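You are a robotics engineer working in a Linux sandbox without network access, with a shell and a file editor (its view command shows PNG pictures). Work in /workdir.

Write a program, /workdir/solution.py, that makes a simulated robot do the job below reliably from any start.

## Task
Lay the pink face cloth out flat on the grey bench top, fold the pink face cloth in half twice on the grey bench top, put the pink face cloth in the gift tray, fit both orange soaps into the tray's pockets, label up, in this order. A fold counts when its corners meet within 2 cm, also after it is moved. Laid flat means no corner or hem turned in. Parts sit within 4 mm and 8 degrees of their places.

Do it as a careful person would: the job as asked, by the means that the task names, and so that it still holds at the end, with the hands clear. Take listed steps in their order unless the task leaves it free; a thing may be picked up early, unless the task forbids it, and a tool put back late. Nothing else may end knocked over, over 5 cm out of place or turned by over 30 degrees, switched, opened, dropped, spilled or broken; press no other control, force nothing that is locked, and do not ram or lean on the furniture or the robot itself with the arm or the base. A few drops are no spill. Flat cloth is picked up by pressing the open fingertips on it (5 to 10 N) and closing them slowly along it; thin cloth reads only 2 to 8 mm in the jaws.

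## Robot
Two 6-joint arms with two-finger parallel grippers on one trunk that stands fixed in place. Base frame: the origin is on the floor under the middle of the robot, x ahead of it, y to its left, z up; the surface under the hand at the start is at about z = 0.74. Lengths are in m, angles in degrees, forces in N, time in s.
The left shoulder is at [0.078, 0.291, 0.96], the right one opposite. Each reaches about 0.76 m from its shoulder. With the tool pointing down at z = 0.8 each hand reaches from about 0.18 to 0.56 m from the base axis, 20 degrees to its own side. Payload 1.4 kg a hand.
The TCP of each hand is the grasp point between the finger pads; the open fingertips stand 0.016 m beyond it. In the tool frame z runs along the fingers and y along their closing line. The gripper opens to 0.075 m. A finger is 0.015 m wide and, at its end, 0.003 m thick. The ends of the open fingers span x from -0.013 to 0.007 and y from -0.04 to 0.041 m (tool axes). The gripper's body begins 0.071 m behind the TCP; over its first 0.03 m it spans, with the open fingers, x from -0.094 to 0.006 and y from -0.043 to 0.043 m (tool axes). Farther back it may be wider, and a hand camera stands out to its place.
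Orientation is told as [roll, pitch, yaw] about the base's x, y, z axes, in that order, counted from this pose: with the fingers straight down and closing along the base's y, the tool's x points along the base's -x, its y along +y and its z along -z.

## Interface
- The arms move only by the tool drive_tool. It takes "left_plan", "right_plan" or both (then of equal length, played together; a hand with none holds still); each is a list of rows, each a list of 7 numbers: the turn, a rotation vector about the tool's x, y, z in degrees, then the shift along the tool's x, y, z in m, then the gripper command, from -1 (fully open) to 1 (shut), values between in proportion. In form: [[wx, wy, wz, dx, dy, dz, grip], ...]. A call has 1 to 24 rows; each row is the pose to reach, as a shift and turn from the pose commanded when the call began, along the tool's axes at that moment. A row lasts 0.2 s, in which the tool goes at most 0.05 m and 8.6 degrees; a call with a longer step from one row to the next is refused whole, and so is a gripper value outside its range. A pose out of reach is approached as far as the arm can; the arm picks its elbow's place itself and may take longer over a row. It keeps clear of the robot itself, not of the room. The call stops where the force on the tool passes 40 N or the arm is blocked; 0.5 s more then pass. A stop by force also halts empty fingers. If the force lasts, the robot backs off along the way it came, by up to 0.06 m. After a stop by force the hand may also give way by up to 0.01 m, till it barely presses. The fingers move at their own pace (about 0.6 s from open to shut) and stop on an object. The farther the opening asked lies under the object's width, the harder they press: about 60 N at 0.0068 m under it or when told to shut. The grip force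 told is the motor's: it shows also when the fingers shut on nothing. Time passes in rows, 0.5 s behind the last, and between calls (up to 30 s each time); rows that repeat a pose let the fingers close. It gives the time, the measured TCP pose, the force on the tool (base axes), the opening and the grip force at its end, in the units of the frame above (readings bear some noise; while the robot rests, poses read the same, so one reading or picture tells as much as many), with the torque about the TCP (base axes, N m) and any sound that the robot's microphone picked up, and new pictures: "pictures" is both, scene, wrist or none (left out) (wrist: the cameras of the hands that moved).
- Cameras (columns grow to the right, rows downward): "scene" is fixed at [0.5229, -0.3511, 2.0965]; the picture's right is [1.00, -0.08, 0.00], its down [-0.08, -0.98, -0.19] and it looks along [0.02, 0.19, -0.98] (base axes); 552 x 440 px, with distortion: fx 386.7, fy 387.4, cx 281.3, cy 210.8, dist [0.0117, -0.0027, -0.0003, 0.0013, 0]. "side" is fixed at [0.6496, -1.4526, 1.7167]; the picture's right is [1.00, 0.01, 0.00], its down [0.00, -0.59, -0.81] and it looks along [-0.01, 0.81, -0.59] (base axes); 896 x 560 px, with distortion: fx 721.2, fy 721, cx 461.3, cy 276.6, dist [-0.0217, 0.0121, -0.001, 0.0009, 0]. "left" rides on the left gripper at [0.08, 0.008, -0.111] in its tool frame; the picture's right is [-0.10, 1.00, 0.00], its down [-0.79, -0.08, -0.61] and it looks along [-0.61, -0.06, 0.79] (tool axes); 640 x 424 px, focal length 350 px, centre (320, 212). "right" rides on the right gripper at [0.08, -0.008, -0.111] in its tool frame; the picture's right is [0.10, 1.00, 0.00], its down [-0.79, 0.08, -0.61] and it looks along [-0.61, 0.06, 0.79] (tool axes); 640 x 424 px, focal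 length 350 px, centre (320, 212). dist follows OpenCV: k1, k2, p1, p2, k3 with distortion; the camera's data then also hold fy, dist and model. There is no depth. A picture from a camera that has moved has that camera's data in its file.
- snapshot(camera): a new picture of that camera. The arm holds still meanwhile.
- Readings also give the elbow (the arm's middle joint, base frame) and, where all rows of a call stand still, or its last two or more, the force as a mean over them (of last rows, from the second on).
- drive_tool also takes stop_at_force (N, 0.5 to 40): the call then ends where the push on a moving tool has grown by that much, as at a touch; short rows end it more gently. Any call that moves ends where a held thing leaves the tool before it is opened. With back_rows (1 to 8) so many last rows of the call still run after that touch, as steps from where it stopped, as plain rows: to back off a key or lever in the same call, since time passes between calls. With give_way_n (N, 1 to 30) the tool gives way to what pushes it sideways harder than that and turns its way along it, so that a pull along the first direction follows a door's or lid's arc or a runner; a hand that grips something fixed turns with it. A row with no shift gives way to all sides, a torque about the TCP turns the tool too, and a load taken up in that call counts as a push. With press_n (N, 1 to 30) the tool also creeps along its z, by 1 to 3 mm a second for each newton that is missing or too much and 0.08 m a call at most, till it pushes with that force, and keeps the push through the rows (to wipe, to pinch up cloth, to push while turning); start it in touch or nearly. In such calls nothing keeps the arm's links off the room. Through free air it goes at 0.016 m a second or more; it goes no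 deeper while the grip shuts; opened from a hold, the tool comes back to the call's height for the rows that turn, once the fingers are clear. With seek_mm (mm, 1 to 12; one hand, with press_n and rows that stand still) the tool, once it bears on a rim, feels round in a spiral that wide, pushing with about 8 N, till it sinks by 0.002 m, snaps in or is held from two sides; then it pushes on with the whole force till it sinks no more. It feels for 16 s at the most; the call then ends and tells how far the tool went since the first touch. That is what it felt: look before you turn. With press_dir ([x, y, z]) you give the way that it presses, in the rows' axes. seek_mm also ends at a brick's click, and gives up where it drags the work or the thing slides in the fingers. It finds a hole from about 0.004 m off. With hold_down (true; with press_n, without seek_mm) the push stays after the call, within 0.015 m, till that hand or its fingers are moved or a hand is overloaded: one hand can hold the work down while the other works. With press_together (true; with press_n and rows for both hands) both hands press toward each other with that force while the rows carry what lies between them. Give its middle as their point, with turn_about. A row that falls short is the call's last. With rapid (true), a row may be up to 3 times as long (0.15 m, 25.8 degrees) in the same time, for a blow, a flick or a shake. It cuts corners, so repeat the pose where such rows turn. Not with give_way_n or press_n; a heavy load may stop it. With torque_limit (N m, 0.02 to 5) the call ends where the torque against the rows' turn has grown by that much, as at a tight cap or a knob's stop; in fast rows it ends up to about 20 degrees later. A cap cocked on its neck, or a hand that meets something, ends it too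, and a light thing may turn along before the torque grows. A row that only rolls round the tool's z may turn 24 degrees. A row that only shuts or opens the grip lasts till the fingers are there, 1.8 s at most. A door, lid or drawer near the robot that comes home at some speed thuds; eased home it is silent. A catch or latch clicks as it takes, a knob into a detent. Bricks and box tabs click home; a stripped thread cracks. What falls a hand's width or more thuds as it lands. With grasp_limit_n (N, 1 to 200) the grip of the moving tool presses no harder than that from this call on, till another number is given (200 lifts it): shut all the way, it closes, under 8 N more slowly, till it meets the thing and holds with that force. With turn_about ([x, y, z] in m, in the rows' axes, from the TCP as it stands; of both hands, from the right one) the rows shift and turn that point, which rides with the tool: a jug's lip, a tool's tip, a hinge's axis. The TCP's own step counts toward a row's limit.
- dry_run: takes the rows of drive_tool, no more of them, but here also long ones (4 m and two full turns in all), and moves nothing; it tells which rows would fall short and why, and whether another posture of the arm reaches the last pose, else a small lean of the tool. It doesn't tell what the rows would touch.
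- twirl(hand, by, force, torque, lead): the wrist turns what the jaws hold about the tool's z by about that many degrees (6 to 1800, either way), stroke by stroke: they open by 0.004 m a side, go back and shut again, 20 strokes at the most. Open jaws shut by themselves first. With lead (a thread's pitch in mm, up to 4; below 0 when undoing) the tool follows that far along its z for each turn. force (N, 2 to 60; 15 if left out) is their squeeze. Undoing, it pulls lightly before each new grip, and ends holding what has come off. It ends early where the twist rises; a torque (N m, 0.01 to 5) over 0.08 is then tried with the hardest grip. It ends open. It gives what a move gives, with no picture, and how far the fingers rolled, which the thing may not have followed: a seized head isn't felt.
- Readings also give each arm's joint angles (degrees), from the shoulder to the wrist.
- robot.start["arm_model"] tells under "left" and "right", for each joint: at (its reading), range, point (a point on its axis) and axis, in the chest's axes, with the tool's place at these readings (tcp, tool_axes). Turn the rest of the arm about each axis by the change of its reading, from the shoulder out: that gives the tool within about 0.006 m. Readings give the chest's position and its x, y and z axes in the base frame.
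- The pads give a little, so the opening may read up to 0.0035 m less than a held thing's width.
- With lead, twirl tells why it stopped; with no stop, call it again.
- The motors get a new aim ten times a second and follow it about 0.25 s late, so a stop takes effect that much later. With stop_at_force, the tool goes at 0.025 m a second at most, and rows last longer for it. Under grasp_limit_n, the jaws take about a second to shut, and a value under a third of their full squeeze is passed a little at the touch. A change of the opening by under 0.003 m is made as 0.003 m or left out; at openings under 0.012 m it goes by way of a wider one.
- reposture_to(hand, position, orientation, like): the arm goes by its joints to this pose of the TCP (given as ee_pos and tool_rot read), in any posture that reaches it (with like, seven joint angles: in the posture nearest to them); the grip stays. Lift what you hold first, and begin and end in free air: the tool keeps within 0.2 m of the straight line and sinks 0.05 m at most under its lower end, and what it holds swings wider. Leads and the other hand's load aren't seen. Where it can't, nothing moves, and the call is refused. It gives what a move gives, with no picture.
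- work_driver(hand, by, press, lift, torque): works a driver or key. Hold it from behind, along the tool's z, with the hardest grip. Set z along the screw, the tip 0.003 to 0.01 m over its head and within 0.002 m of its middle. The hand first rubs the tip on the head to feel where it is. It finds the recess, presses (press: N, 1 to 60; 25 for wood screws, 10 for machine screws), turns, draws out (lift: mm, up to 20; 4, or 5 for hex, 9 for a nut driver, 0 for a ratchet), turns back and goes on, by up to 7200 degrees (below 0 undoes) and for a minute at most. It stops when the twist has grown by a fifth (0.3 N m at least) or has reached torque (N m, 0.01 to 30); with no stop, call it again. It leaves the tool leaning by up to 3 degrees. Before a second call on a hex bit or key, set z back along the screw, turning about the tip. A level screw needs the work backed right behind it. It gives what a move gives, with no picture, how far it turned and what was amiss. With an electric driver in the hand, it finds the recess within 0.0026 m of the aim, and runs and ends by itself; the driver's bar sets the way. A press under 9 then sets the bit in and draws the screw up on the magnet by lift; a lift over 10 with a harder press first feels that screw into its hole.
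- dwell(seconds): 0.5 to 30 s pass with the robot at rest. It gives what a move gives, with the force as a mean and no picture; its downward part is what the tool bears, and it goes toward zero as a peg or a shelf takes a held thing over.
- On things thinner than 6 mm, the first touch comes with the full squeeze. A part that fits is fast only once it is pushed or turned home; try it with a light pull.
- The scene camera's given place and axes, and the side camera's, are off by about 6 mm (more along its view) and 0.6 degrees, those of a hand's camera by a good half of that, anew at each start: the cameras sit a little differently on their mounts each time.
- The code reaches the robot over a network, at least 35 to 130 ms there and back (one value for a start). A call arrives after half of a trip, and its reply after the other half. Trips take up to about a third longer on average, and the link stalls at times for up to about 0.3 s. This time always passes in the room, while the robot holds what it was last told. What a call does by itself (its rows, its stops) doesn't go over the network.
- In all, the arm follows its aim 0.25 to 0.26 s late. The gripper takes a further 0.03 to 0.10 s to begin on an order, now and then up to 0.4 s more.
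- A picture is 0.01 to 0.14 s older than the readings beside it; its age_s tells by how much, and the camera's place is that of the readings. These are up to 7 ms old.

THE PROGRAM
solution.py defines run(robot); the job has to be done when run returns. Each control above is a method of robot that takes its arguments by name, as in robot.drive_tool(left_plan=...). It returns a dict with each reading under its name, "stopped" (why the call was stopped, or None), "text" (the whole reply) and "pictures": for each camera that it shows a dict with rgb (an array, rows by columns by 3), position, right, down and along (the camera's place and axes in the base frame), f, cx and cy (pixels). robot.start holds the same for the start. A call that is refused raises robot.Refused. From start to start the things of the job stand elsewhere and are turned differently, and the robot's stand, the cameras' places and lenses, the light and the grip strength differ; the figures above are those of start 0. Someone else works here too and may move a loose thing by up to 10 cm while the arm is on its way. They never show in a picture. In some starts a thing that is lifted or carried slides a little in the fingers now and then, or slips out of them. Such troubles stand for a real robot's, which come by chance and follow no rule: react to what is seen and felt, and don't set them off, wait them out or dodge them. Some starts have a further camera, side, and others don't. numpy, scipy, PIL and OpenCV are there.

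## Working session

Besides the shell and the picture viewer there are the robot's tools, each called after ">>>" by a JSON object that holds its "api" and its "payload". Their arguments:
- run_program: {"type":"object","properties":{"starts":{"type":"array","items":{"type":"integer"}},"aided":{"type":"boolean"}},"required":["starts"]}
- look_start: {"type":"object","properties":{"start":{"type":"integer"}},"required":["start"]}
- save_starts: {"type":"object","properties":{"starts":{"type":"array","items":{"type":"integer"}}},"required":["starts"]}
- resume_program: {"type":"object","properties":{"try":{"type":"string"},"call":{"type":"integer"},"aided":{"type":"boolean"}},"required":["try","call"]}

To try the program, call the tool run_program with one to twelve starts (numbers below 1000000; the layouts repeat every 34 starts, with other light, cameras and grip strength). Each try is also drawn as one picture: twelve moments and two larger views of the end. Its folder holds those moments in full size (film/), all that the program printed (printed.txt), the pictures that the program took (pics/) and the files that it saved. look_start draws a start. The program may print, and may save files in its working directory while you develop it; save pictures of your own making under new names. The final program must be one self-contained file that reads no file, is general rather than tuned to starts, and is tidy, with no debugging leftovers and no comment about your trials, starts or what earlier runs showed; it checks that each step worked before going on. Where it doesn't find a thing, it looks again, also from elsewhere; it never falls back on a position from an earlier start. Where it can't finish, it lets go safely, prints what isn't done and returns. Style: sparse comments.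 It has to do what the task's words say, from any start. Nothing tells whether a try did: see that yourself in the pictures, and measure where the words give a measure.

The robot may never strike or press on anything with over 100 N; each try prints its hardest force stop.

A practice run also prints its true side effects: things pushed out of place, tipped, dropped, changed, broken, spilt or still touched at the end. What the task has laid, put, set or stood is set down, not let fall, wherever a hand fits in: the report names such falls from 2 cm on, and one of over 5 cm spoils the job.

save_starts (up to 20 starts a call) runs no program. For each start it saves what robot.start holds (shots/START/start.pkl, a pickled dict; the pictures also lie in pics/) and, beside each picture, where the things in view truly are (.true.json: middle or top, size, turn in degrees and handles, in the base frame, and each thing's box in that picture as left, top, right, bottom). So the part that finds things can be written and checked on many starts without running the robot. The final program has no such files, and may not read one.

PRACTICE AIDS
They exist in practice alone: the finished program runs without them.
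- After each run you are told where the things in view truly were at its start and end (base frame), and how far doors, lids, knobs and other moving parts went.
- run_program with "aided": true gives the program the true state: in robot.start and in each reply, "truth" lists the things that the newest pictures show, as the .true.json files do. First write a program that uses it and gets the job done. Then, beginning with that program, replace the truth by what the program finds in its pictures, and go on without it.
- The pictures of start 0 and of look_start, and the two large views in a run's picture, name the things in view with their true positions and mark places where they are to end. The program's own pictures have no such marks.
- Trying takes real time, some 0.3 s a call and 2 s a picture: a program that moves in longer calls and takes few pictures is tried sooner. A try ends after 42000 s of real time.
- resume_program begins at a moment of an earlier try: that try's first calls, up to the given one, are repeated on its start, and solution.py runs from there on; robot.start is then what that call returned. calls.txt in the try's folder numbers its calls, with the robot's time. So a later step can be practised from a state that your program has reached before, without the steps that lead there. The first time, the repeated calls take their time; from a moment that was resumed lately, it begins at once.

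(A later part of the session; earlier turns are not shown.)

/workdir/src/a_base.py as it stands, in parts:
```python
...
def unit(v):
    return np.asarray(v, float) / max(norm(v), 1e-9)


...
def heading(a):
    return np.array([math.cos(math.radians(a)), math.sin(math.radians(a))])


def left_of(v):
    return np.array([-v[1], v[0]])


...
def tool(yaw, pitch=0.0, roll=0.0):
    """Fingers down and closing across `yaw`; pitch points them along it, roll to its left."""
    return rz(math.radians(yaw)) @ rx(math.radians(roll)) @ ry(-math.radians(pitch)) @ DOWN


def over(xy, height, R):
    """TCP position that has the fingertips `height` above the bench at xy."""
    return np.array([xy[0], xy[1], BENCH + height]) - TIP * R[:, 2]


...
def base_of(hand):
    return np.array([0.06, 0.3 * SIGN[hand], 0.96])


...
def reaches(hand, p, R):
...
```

View /workdir/v/m0.png

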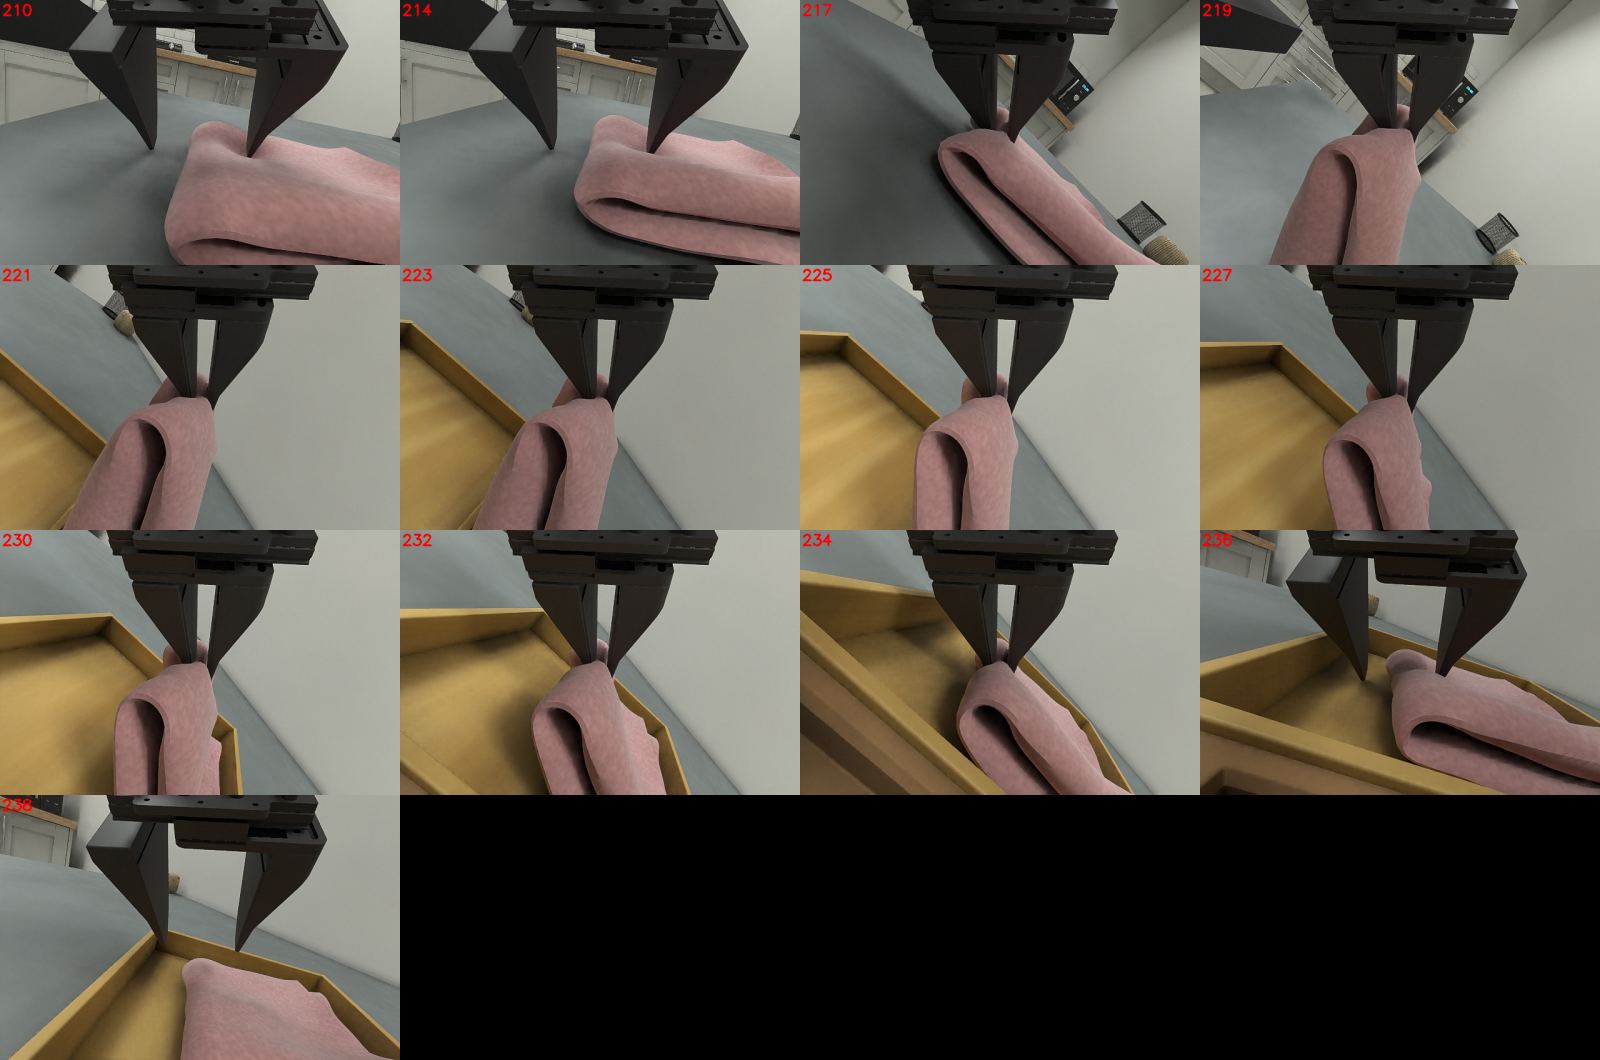

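```bash
cd /workdir; cp src/e_cloth.py v/e_cloth_037.py; cat src/d_things.py src/f_soap.py
```

```text
# ---------------------------------------------------------------- the tray and the soaps

# The tray's frame lies at the middle of its rim, x toward the pockets; a soap's at its centre, x lengthwise.
TRAY = np.array([0.134, 0.103, 0.032])
WALL, DIVIDER = 0.006, 0.069
BED = np.array([-0.031, 0, -0.027])
POCKETS = np.array([[0.1, 0.0462, -0.003], [0.1, -0.0462, -0.003]])
LIP, POCKET_DEPTH = np.array([0.022, 0.0277, 0]), 0.008
SOAP, ROUND, BAND = np.array([0.026, 0.02, 0.01]), 0.0018, 0.0143
CUBE = np.array([[x, y, z] for x in (1, -1) for y in (1, -1) for z in (1, -1)])
BRIGHT, WARM, WOODEN = np.array([[0.4, 0.4, 0.4], [1, 0, -1], [1, 1, -1]])


def level_pose(xy, z, yaw):
    return np.array([xy[0], xy[1], z]), rz(math.radians(yaw))


def points_of(pose, points):
    return pose[0] + np.asarray(points, float) @ pose[1].T


def within(frame, pose):
    """A pose as told in another's frame."""
    return frame[1].T @ (pose[0] - frame[0]), frame[1].T @ pose[1]


def carried(frame, pose):
    return frame[0] + frame[1] @ pose[0], frame[1] @ pose[1]


def tray_edges():
    """Edges as (start, end, the way across them, the colour that is lost on crossing)."""
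    x, y = TRAY[:2] - WALL / 2
    bars = [((-x, y, 0), (x, y, 0)), ((x, y, 0), (x, -y, 0)), ((x, -y, 0), (-x, -y, 0)),
            ((-x, -y, 0), (-x, y, 0)), ((DIVIDER, y, 0), (DIVIDER, -y, 0))]
    edges = []
    for a, b in np.array(bars):
        run = unit(b - a) * WALL
        for out in (np.cross(run, UP), np.cross(UP, run)):
            edges.append((a + run + out / 2, b - run + out / 2, out, WOODEN))
    for pocket, side in itertools.product(POCKETS, ((1, 0, 0), (-1, 0, 0), (0, 1, 0), (0, -1, 0))):
        middle, run = pocket + side * LIP, 0.9 * np.cross(side, UP) * LIP
        edges.append((middle - run, middle + run, -np.array(side), BRIGHT))
    return edges


def soap_edges(eye):
    """The edges of a soap that are seen from `eye`, a point in its frame."""
    x, y, z = np.eye(3)
    core, edges = SOAP - ROUND, []
    faces = [s * axis for axis in (z, y, x) for s in (1, -1)]
    shown = [face @ eye > abs(face) @ SOAP + 0.05 * norm(eye) for face in faces]
    for i, face in enumerate(faces):
        for j, other in enumerate(faces):
            if not shown[i] or face @ other or shown[j] and i > 0:
                continue
            run, axis = np.cross(face, other), (face + other) * core
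            out = unit(face + other) if shown[j] else unit(np.cross(run, eye - axis))
            middle, end = axis + ROUND * out * np.sign(out @ (face + other)), abs(run) @ core
            spans = [(-end, -BAND - 0.001), (BAND + 0.001, end)] if run @ x else [(-end, end)]
            if shown[j]:
                spans = [(0.002 - BAND, BAND - 0.002)] if run @ x else spans
            edges += [(middle + a * run, middle + b * run, other, BRIGHT if shown[j] else WARM) for a, b in spans]
        if shown[i] and not face @ x:
            run = np.cross(face, x) * core
            edges += [(face * SOAP + s * BAND * x - run, face * SOAP + s * BAND * x + run, -s * x, WARM)
                      for s in (1, -1)]
    return edges


def fit_edges(view, edges, pose, doubt, step, blurs):
    """Pull a pose, known to `doubt` (shifts, turns), onto the picture's edges: (share of them found, pose)."""
    rows = [(a + f * (b - a), unit(b - a), unit(out), colour) for a, b, out, colour in edges
            for f in np.linspace(0, 1, int(norm(b - a) / step) + 2)]
    points, tangents, outs, colours = map(np.array, zip(*rows))
    image = cv2.GaussianBlur(view.rgb / view.grey.astype(np.float32), (0, 0), 0.7)
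    prior = np.diag(1 / np.r_[doubt[:3], np.radians(doubt[3:])] ** 2)
    x = np.zeros(6)

    def moved(x):
        return pose[0] + x[:3], turn_of(x[3:]) @ pose[1]

    def project(x, offset=0):
        return view.pixels(points_of(moved(x), points + offset))

    def drops(at, normal, offsets):
        uv = (at[:, None] + offsets[:, None] * normal[:, None]).astype(np.float32)
        gap = (1.2 * normal[:, None]).astype(np.float32)
        before, after = (cv2.remap(image, uv + s * gap, None, cv2.INTER_LINEAR) for s in (-1, 1))
        seen = np.minimum(*(cv2.remap(view.seen, uv + 2 * s * gap, None, cv2.INTER_NEAREST) for s in (-1, 1)))
        return np.maximum(((before - after) * colours[:, None]).sum(-1), 0) * seen, seen

    for blur in blurs:
        at = project(x)
        normal = (project(x, 1e-3 * tangents) - at)[:, ::-1] * [1, -1]
        normal *= np.sign((normal * (project(x, 1e-3 * outs) - at)).sum(1, keepdims=True))
        normal /= np.linalg.norm(normal, axis=1, keepdims=True) + 1e-9
        offsets = np.arange(-2 * blur - 1, 2 * blur + 1.1, 0.5)
        pull = drops(at, normal, offsets)[0] ** 3 * np.exp(-0.5 * (offsets / blur) ** 2)
        shift = pull @ offsets / (pull.sum(1) + 1e-9)
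        weight = np.minimum(np.cbrt(pull.max(1)) / 0.15, 1) ** 2 / (blur ** 2 + 2 * shift ** 2) / 4
        J = np.stack([((project(x + d) - at) * normal).sum(1) / 1e-4 for d in 1e-4 * np.eye(6)], 1)
        x += np.linalg.solve(J.T * weight @ J + prior, J.T @ (weight * shift) * 1.3 - prior @ x)
    drop, seen = drops(project(x), normal, np.zeros(1))
    return float(np.minimum(drop / 0.12, 1).sum() / max(seen.sum(), 0.25 * len(seen))), moved(x)


def fit_tray(view, pose, doubt, blurs=(8, 6, 5, 4, 3, 3, 2, 2, 1.5, 1.5, 1.5)):
    return fit_edges(view, tray_edges(), pose, doubt, 0.003, blurs)


def fit_soap(view, pose, doubt, blurs=(8, 6, 5, 4, 3, 3, 2, 2)):
    for stage in (blurs, (2, 1.5, 1.5, 1.5)):
        edges = soap_edges(pose[1].T @ (view.at - pose[0]))
        if not edges:
            return 0.0, pose
        score, pose = fit_edges(view, edges, pose, doubt, 0.0012, stage)
    return score, pose


def best_of(fits):
    return max(fits, key=lambda fit: fit[0])


def rough_tray(view, low, high, yaws):
    """The place and yaw, but for a half turn, at which the tray's outline best fits the wood in view."""
    patch = Patch(view, low, high, 0.004, BENCH + 0.02)
    wood, (a, b) = (2 * patch.wood() - 1) * patch.seen * (1 - patch.pink()), TRAY[:2]
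    margin = [(s * (a + 0.02), 0, 0.015, b) for s in (1, -1)] + [(0, s * (b + 0.02), a, 0.015) for s in (1, -1)]
    scores = np.array([patch.mean_over(wood, yaw, (0, 0, a, b)) - 0.5 * patch.mean_over(wood, yaw, *margin)
                       for yaw in yaws])
    k, row, column = np.unravel_index(scores.argmax(), scores.shape)
    DBG['rough'] = round(float(scores.max()), 2)  #DEV
    return (patch.xy[row, column], yaws[k]) if scores.max() > 0.2 else None


def find_tray(view):
    """The tray's pose in a fixed camera's picture, or None."""
    rough = rough_tray(view, (0.05, -0.85), (1.0, 0.75), np.arange(0, 180, 5))
    if rough is None:
        return None
    score, pose = best_of(fit_tray(view, level_pose(rough[0], BENCH + TRAY[2], rough[1] + flip),
                                   (0.02, 0.02, 0.005, 0.3, 0.3, 5), (4, 3, 3, 2, 2, 1.5, 1.5))
                          for flip in (0, 180))
    DBG['tray'] = DBG['rough'], score  #DEV
    return pose if score > 0.35 else None


def sight_tray(view, guess):
    """The tray's full pose in a hand camera's picture, or None."""
    doubt = (0.02, 0.02, 0.012, 4, 4, 5)
    fits = [fit_tray(view, guess, doubt)]
    if fits[0][0] < 0.85:
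        rough = rough_tray(view, guess[0][:2] - 0.3, guess[0][:2] + 0.3,
                           bearing(guess[1][:, 0]) + np.arange(-30, 31, 5))
        for dx, dy in [(0, 0), (1, 0), (-1, 0), (0, 1), (0, -1), (1, 1), (1, -1), (-1, 1), (-1, -1)] if rough else []:
            start = level_pose(rough[0] + 0.011 * np.array([dx, dy]), BENCH + TRAY[2], rough[1])
            fits.append(fit_tray(view, start, doubt, (14, 12, 10, 8, 8, 6, 6, 5, 4, 3, 3, 2, 2, 1.5, 1.5)))
    score, pose = best_of(fits)
    DBG['tray'] = [round(f[0], 2) for f in fits]  #DEV
    return pose if score > 0.62 else None


def sight_soap(view, guess, spread=0.008):
    """The full pose of a soap that lies about at `guess`, or None."""
    doubt = (0.01, 0.01, 0.008, 4, 4, 10)
    offsets = [(0, 0, 0), (1, 0, 0), (-1, 0, 0), (0, 1, 0), (0, -1, 0), (0, 0, 1), (0, 0, -1)]
    fits = [fit_soap(view, (guess[0] + spread * np.array(offset), guess[1]), doubt) for offset in offsets]
    score, pose = best_of(fits)
    DBG['soap'] = [round(f[0], 2) for f in fits]  #DEV
    return pose if score > 0.6 else None


def find_soaps(view, low=(0.1, -0.7), high=(0.78, 0.6), z=BENCH + 0.014):
    """Rough poses of the soaps that lie label up, the clearest first."""
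    patch = Patch(view, low, high, 0.002, z + SOAP[2])
    orange = ramp(patch.red + patch.yellow, 0, 0.9) * patch.seen
    green = ramp(patch.red, 0, -0.4) * (patch.yellow > -0.02) * patch.seen
    middle, half, yaws, scores = (SOAP[0] + BAND) / 2, (SOAP[0] - BAND) / 2, np.arange(0, 180, 10), []
    for yaw in yaws:
        ends = np.minimum(*(patch.mean_over(orange, yaw, (s * middle, 0, half, SOAP[1])) for s in (1, -1)))
        band = patch.mean_over(orange, yaw, (0, 0, BAND - 0.003, SOAP[1]))
        stripe = np.maximum(*(patch.mean_over(green, yaw, (0, s * 0.015, 0.012, 0.005)) for s in (1, -1)))
        scores.append(np.maximum(ends - band, 0) * (0.25 + ramp(stripe, 0.02, 0.3)))
    scores = np.array(scores)
    best, found = scores.max(0), []
    while best.max() > max(0.08, 0.25 * scores.max()) and len(found) < 2:
        spot = np.unravel_index(best.argmax(), best.shape)
        DBG.setdefault('soaps', []).append(round(float(best.max()), 2))  #DEV
        found.append(level_pose(patch.xy[spot], z, yaws[scores[:, spot[0], spot[1]].argmax()]))
        best[np.linalg.norm(patch.xy - patch.xy[spot], axis=2) < 0.055] = 0
    DBG.setdefault('soaps', []).append(round(float(best.max()), 2))  #DEV
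    return found


DBG = {}  #DEV

# ---------------------------------------------------------------- the soaps

def seat_of(tray, pocket, flip=0, lift=0.0):
    """The pose of a soap in a pocket, or `lift` above that."""
    return carried(tray, (POCKETS[pocket] + UP * (SOAP[2] - POCKET_DEPTH + lift), rz(math.radians(90 + flip))))


def hand_for(soap, held):
    """The hand's pose that puts a soap, `held` so in its frame, at a pose."""
    R = soap[1] @ held[1].T
    return soap[0] - R @ held[0], R


def misfit(soap, tray, pocket):
    """How a soap lies off its seat: the shift in the tray's axes, the yaw and the tilt."""
    p, R = within(seat_of(tray, pocket), soap)
    return p, wrap(bearing(R[:, 0]), 180), math.degrees(math.acos(min(R[2, 2], 1)))


class Soaps:
    def __init__(self, rig):
        self.rig = rig
        self.seated = set()

    def is_placed(self, soap, tray):
        return any(norm(misfit(soap, tray, k)[0][:2]) < 0.04 for k in self.seated)

    def survey(self):
        tray = self.rig.search(find_tray, 'the tray')
        soaps = self.rig.search(lambda view: [s for s in find_soaps(view) if not self.is_placed(s, tray)], 'a soap')
        log('SURVEY', NOW[0], tray[0], round(bearing(tray[1][:, 0])), [s[0] for s in soaps], DBG); DBG.clear()  #DEV
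        return tray, soaps

    def plan(self, soap, tray):
        """Hand, hold, pocket and flip with which the hand reaches both the soap and its seat."""
        def strain(hand, p, R):
            out = np.r_[unit(p[:2] - base_of(hand)[:2]), 0]
            if not reaches(hand, p, R):
                return math.inf
            return 5 * sum(not reaches(hand, p + k * out + z * UP, R)
                           for k, z in ((-0.01, -0.01), (-0.025, 0), (0.015, 0.02), (0.03, 0.04)))

        plans = []
        for hand, yaw, pitch in itertools.product(HANDS, (90, -90, 0, 180), range(-36, 41, 4)):
            R = tool(yaw, pitch)
            held = within((-TIP * R[:, 2] + 0.009 * abs(R[2, 0]) * UP, R), (np.zeros(3), np.eye(3)))
            cost = 0.6 * abs(pitch) + 6 * (yaw % 180 == 0) + strain(hand, *hand_for(soap, held))
            for pocket, flip in itertools.product({0, 1} - self.seated, (0, 180)) if cost < math.inf else ():
                plans.append((cost + strain(hand, *hand_for(seat_of(tray, pocket, flip), held)),
                              hand, held, pocket, flip))
        plans = [p for p in plans if p[0] < math.inf]
        return min(plans, key=lambda p: p[0])[1:] if plans else None

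    def reach(self, hand, soap, held, lift=0.0):
        p, R = hand_for(soap, held)
        end = tips(p, R)
        return leaning(hand, end[:2], end[2] - BENCH + lift, R)

    def bring(self, hand, pose, step=0.012, within=0.001):
        """Go to a pose with care and take a picture there."""
        done = self.rig.move({hand: [(*pose, None)]}, step=step, hold=1)
        self.rig.settle([hand], within, 3)
        self.rig.stay([hand], pictures='wrist')
        dev_show(self.rig, hand, 'bring')  #DEV
        return done

    def look_for(self, hand, soap, tray):
        """The soap nearest to where one is expected, as the hand's camera sees it, or None."""
        view, xy = self.rig.hand_view(hand), soap[0][:2]
        rough = sorted(find_soaps(view, xy - 0.17, xy + 0.17, soap[0][2]), key=lambda s: norm(s[0] - soap[0]))
        for guess in rough + [soap]:
            found = sight_soap(view, guess)
            log('  soap', guess[0], DBG, None if found is None else dev_pose(found)); DBG.clear()  #DEV
            if found is not None and not self.is_placed(found, tray):
                flip = 180 * (found[1][:, 0] @ soap[1][:, 0] < 0)
                return found[0], found[1] @ rz(math.radians(flip))
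        return None

    def take(self, hand, soap, held, tray):
        """Grip a soap and lift it; returns how it then lies in the hand and where it lay, or None."""
        rig = self.rig
        size = 2 * abs(held[1][1]) @ SOAP
        rig.travel({hand: self.reach(hand, soap, held, 0.11)}, size + 0.018,
                   then={hand: [(*self.reach(hand, soap, held, 0.075), None)]}, hold=1, pictures='wrist')
        for look in range(4):
            seen = self.look_for(hand, soap, tray)
            if seen is None:
                return None
            soap, moved = seen, norm(seen[0] - soap[0])
            if look and moved < 0.008:
                break
            self.bring(hand, self.reach(hand, soap, held, 0.06 if moved > 0.06 else 0.026), 0.02, 0.002)
        self.bring(hand, self.reach(hand, soap, held), 0.008, 0.002)
        log('  at soap', dev_pose(within(rig.pose(hand), sight_soap(rig.hand_view(hand), soap) or soap)), 'want', dev_pose(held), DBG); DBG.clear()  #DEV
        rig.grip([hand], 0.0, hold=3, grasp_limit_n=20)
        dev_show(rig, hand, 'grip')  #DEV
        if abs(rig.width(hand) - size) > 0.006:
            return None
        rig.move({hand: [(*self.reach(hand, soap, held, 0.056), None)]}, step=0.014, hold=1, pictures='wrist')
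        held = self.in_hand(hand, rig.hand_view(hand), held)
        return held and (held, soap)

    def in_hand(self, hand, view, held):
        """How the soap now lies in the hand; None if it is gone."""
        if self.rig.width(hand) < 0.03:
            return None
        pose = self.rig.pose(hand)
        seen = sight_soap(view, carried(pose, held), 0.005)
        log('  held', None if seen is None else dev_pose(within(pose, seen)), DBG); DBG.clear()  #DEV
        return held if seen is None else within(pose, seen)

    def take_stock(self, hand, held, tray):
        """How the soap lies in the hand and where the tray is, by the last picture; None if either is lost."""
        view = self.rig.hand_view(hand)
        held = self.in_hand(hand, view, held)
        if held is None:
            return None
        view.hide(points_of(carried(self.rig.pose(hand), held), CUBE * (SOAP + 0.001)))
        tray = sight_tray(view, tray)
        log('  tray', None if tray is None else dev_pose(tray), DBG); DBG.clear()  #DEV
        return tray and (held, tray)

    def set_in(self, hand, held, tray, pocket, flip):
        """Steer the held soap over the pocket by sight and circle it in; returns the tray's pose, or None."""
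        rig = self.rig

        def at(xy, height):
            p, R = seat_of(tray, pocket, flip, POCKET_DEPTH + height)
            return self.reach(hand, (p + np.r_[xy, 0], R), held)

        if not rig.travel({hand: at((0, 0), 0.037)}, hold=1, pictures='wrist'):
            return None
        looks, pushes, pushed = 0, 0, False
        while pushes < 6 and looks < 8:
            stock = self.take_stock(hand, held, tray)
            if stock is None:
                return None
            held, tray = stock
            soap = carried(rig.pose(hand), held)
            off, yaw, tilt = misfit(soap, tray, pocket)
            log(f'  MISFIT {off * 1000} {yaw:.1f} {tilt:.1f} | {dev_misfit()}')  #DEV
            bias = 0.002 * bool(pushes) * heading(120 * pushes)
            looks += 1
            if pushed and off[2] < POCKET_DEPTH - 0.0028 and abs(off[:2]).max() < 0.0035:
                rig.grip([hand], rig.width(hand) + 0.009, hold=2)
                rig.move({hand: [(*self.reach(hand, soap, held, 0.035), None)]}, step=0.01, hold=1, pictures='wrist')
                return tray
            if pushed:
                rig.move({hand: [(*at(bias, 0.012), None)]}, step=0.01)
                looks, pushes, pushed = 0, pushes + 1, False
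            elif (off[2] < POCKET_DEPTH + 0.01 and abs(yaw) < 2 + 0.5 * looks
                  and norm(soap[0][:2] - seat_of(tray, pocket)[0][:2] - bias) < 0.001 + 0.0004 * looks):
                radii = np.array([0, 2, 3, 4, 4, 5, 5, 6, 6, 7, 7, 7, 6, 5, 4, 2, 0]) / 1000
                rig.move({hand: [(*at(bias + r * heading(51 * k), -0.003 - 0.0005 * k), None)
                                 for k, r in enumerate(radii)]}, step=0.007, hold=1, pictures='wrist')
                dev_show(rig, hand, 'lower')  #DEV
                looks, pushed = 0, True
                continue
            self.bring(hand, at(bias, 0.02 if norm(off[:2]) > 0.015 else 0.006))
        return None

    def put_back(self, hand, held, soap):
        rig = self.rig
        rig.rise([hand], 0.09)
        rig.travel({hand: self.reach(hand, soap, held, 0.05)})
        rig.move({hand: [(*self.reach(hand, soap, held, -0.002), None)]}, step=0.01, hold=1)
        rig.grip([hand], rig.width(hand) + 0.015, hold=2)

    def is_seated(self, hand, tray, pocket):
        view = self.rig.hand_view(hand)
        soap, tray = sight_soap(view, seat_of(tray, pocket), 0.004), sight_tray(view, tray)
        if soap is None or tray is None:
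            log('  SEATED?', DBG); DBG.clear()  #DEV
            return False
        off, yaw, tilt = misfit(soap, tray, pocket)
        log(f'  SEATED {off * 1000} {yaw:.1f} {tilt:.1f} | {dev_misfit()}', DBG); DBG.clear()  #DEV
        return abs(off[:2]).max() < 0.004 and off[2] < 0.0025 and abs(yaw) < 6 and tilt < 10

    def move_one(self, soap, tray, hand, held, pocket, flip):
        log('PLAN', hand, dev_pose(held), pocket, flip)  #DEV
        taken = self.take(hand, soap, held, tray)
        if taken:
            tray = self.set_in(hand, taken[0], tray, pocket, flip)
            if tray and self.is_seated(hand, tray, pocket):
                self.seated.add(pocket)
            elif self.rig.width(hand) > 0.03 and self.rig.squeeze(hand) > 3:
                self.put_back(hand, *taken)

    def fill(self):
        for _ in range(VAR.get('soap_attempts', 8)):
            tray, soaps = self.survey()
            for soap in soaps:
                plan = self.plan(soap, tray)
                if plan:
                    self.move_one(soap, tray, *plan)
                    break
            if len(self.seated) == 2:
                return
        raise Failed(f'{2 - len(self.seated)} of the soaps not seated')
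```

```bash
cd /workdir; cat > t12.py <<'E'
exec(open('src/a_base.py').read())
def steady(hand,*poses,least=-12):
    for pitch in sorted(range(least,45,2),key=abs):
        turns=[tool(yaw,pitch,roll) for _,yaw,roll in poses]
        if all(reaches(hand,over(xy+k*unit(xy-base_of(hand)[:2]),z,R),R) for (xy,*_),R in zip(poses,turns) for k,z in ((-0.006,-0.02),(0.012,0),(0.012,0.04))): return pitch
for b in (0,10,20,30,45):
    print('inward',b)
    for y in (0.06,0.09,0.12,0.16,0.2):
        row=[]
        for x in (0.34,0.36,0.38,0.40,0.42,0.44,0.46):
            w=heading(b); at=np.array([x,y])-0.027*w+0.012*left_of(w)
            row.append(steady('right',(at,b+90,0),(at-0.03*w,b+90,-8),(at,b+90,-40)))
        print('  ',y,row)
E
python3 t12.py; grep -h "^  sight" runs/028_start*/log.txt | python3 -c "
import sys,re,numpy as np
a=[]
for l in sys.stdin:
    m=re.findall(r'\[ *(-?\d+)\. +(-?\d+)\.\]',l)
    if len(m)==2 and 'None' not in l and m[1]!=('0','0'): a.append(np.hypot(*map(float,m[0])))
print(len(a),np.percentile(a,[50,80,90,95,99,100]))"
```

```text
inward 0
   0.06 [None, None, 44, 4, 8, 12, 18]
   0.09 [None, None, 44, 12, 16, 20, 24]
   0.12 [None, None, 44, 18, 22, 26, 30]
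   0.16 [None, None, 44, 26, 30, 34, 38]
   0.2 [None, None, 44, 36, 38, 42, None]
inward 10
   0.06 [None, None, 32, 2, 6, 12, 16]
   0.09 [None, None, 32, 10, 14, 20, 24]
   0.12 [None, None, 32, 18, 22, 26, 32]
   0.16 [None, None, 32, 28, 32, 36, 42]
   0.2 [None, None, 34, 38, 42, None, None]
inward 20
   0.06 [None, 36, 24, 4, 4, 10, 18]
   0.09 [None, 36, 22, 8, 14, 20, 28]
   0.12 [None, 36, 22, 18, 24, 30, 38]
   0.16 [None, 36, 26, 30, 36, 44, None]
   0.2 [None, 36, 36, 42, None, None, None]
inward 30
   0.06 [36, 26, 16, 2, 0, 6, 18]
   0.09 [36, 26, 16, 4, 12, 24, 44]
   0.12 [36, 26, 16, 18, 28, 42, None]
   0.16 [36, 26, 28, 36, None, None, None]
   0.2 [36, 38, None, None, None, None, None]
inward 45
   0.06 [24, 14, 6, 0, 0, 0, None]
   0.09 [22, 14, 6, 0, 6, None, None]
   0.12 [22, 14, 6, None, None, None, None]
   0.16 [22, 34, None, None, None, None, None]
   0.2 [None, None, None, None, None, None, None]
433 [ 3.60555128  8.24621125 13.         17.04689711 26.53673483 39.81205847]
```

```bash
cd /workdir; ls; ls src; wc -l src/*.py; cat mk.sh
```

```text
__pycache__
al.py
an.py
an2.py
an3.py
an4.py
cd.py
cr.py
cs.py
e1.py
e2.py
e3.py
e4.py
e5.py
e6.py
ex.py
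f1.py
f1v.py
f2.py
f3.py
fake.py
geo.py
h2.py
jv.py
keys.py
kin.py
lib0.py
lib1.py
log.txt
mk.sh
mont.py
ov.py
pics
pk.py
pv.py
runs
seg.sh
shots
shots.json
sm.sh
solution.py
src
start0
sv.py
t1.py
t10.py
t11.py
t12.py
t2.py
t3.py
t4.py
t5.py
t6.py
t7.py
t8.py
t9.py
t_scene.py
t_tips.py
tl.py
tr.sh
v
vw.py
vw2.py
wv.py
a_base.py
b_vision.py
c_rig.py
d_things.py
e_cloth.py
f_soap.py
x10.py
x11.py
x12.py
x13.py
x14.py
x15.py
x16.py
x17.py
x18.py
x19.py
x20.py
x21.py
x22.py
x23.py
x24.py
x25.py
x26.py
x9.py
z_dev.py
   199 src/a_base.py
   242 src/b_vision.py
   256 src/c_rig.py
   197 src/d_things.py
   542 src/e_cloth.py
   200 src/f_soap.py
    21 src/x10.py
     6 src/x11.py
    38 src/x12.py
    30 src/x13.py
    17 src/x14.py
    23 src/x15.py
    30 src/x16.py
     7 src/x17.py
    14 src/x18.py
    35 src/x19.py
    50 src/x20.py
    33 src/x21.py
    39 src/x22.py
    55 src/x23.py
    22 src/x24.py
    54 src/x25.py
    67 src/x26.py
    21 src/x9.py
    79 src/z_dev.py
  2277 total
#!/bin/sh
cd /workdir; cat src/a_base.py src/b_vision.py src/c_rig.py $(ls src/d_*.py 2>/dev/null) src/e_cloth.py $(ls src/f_*.py 2>/dev/null) src/z_dev.py keys.py "$@" > solution.py
```

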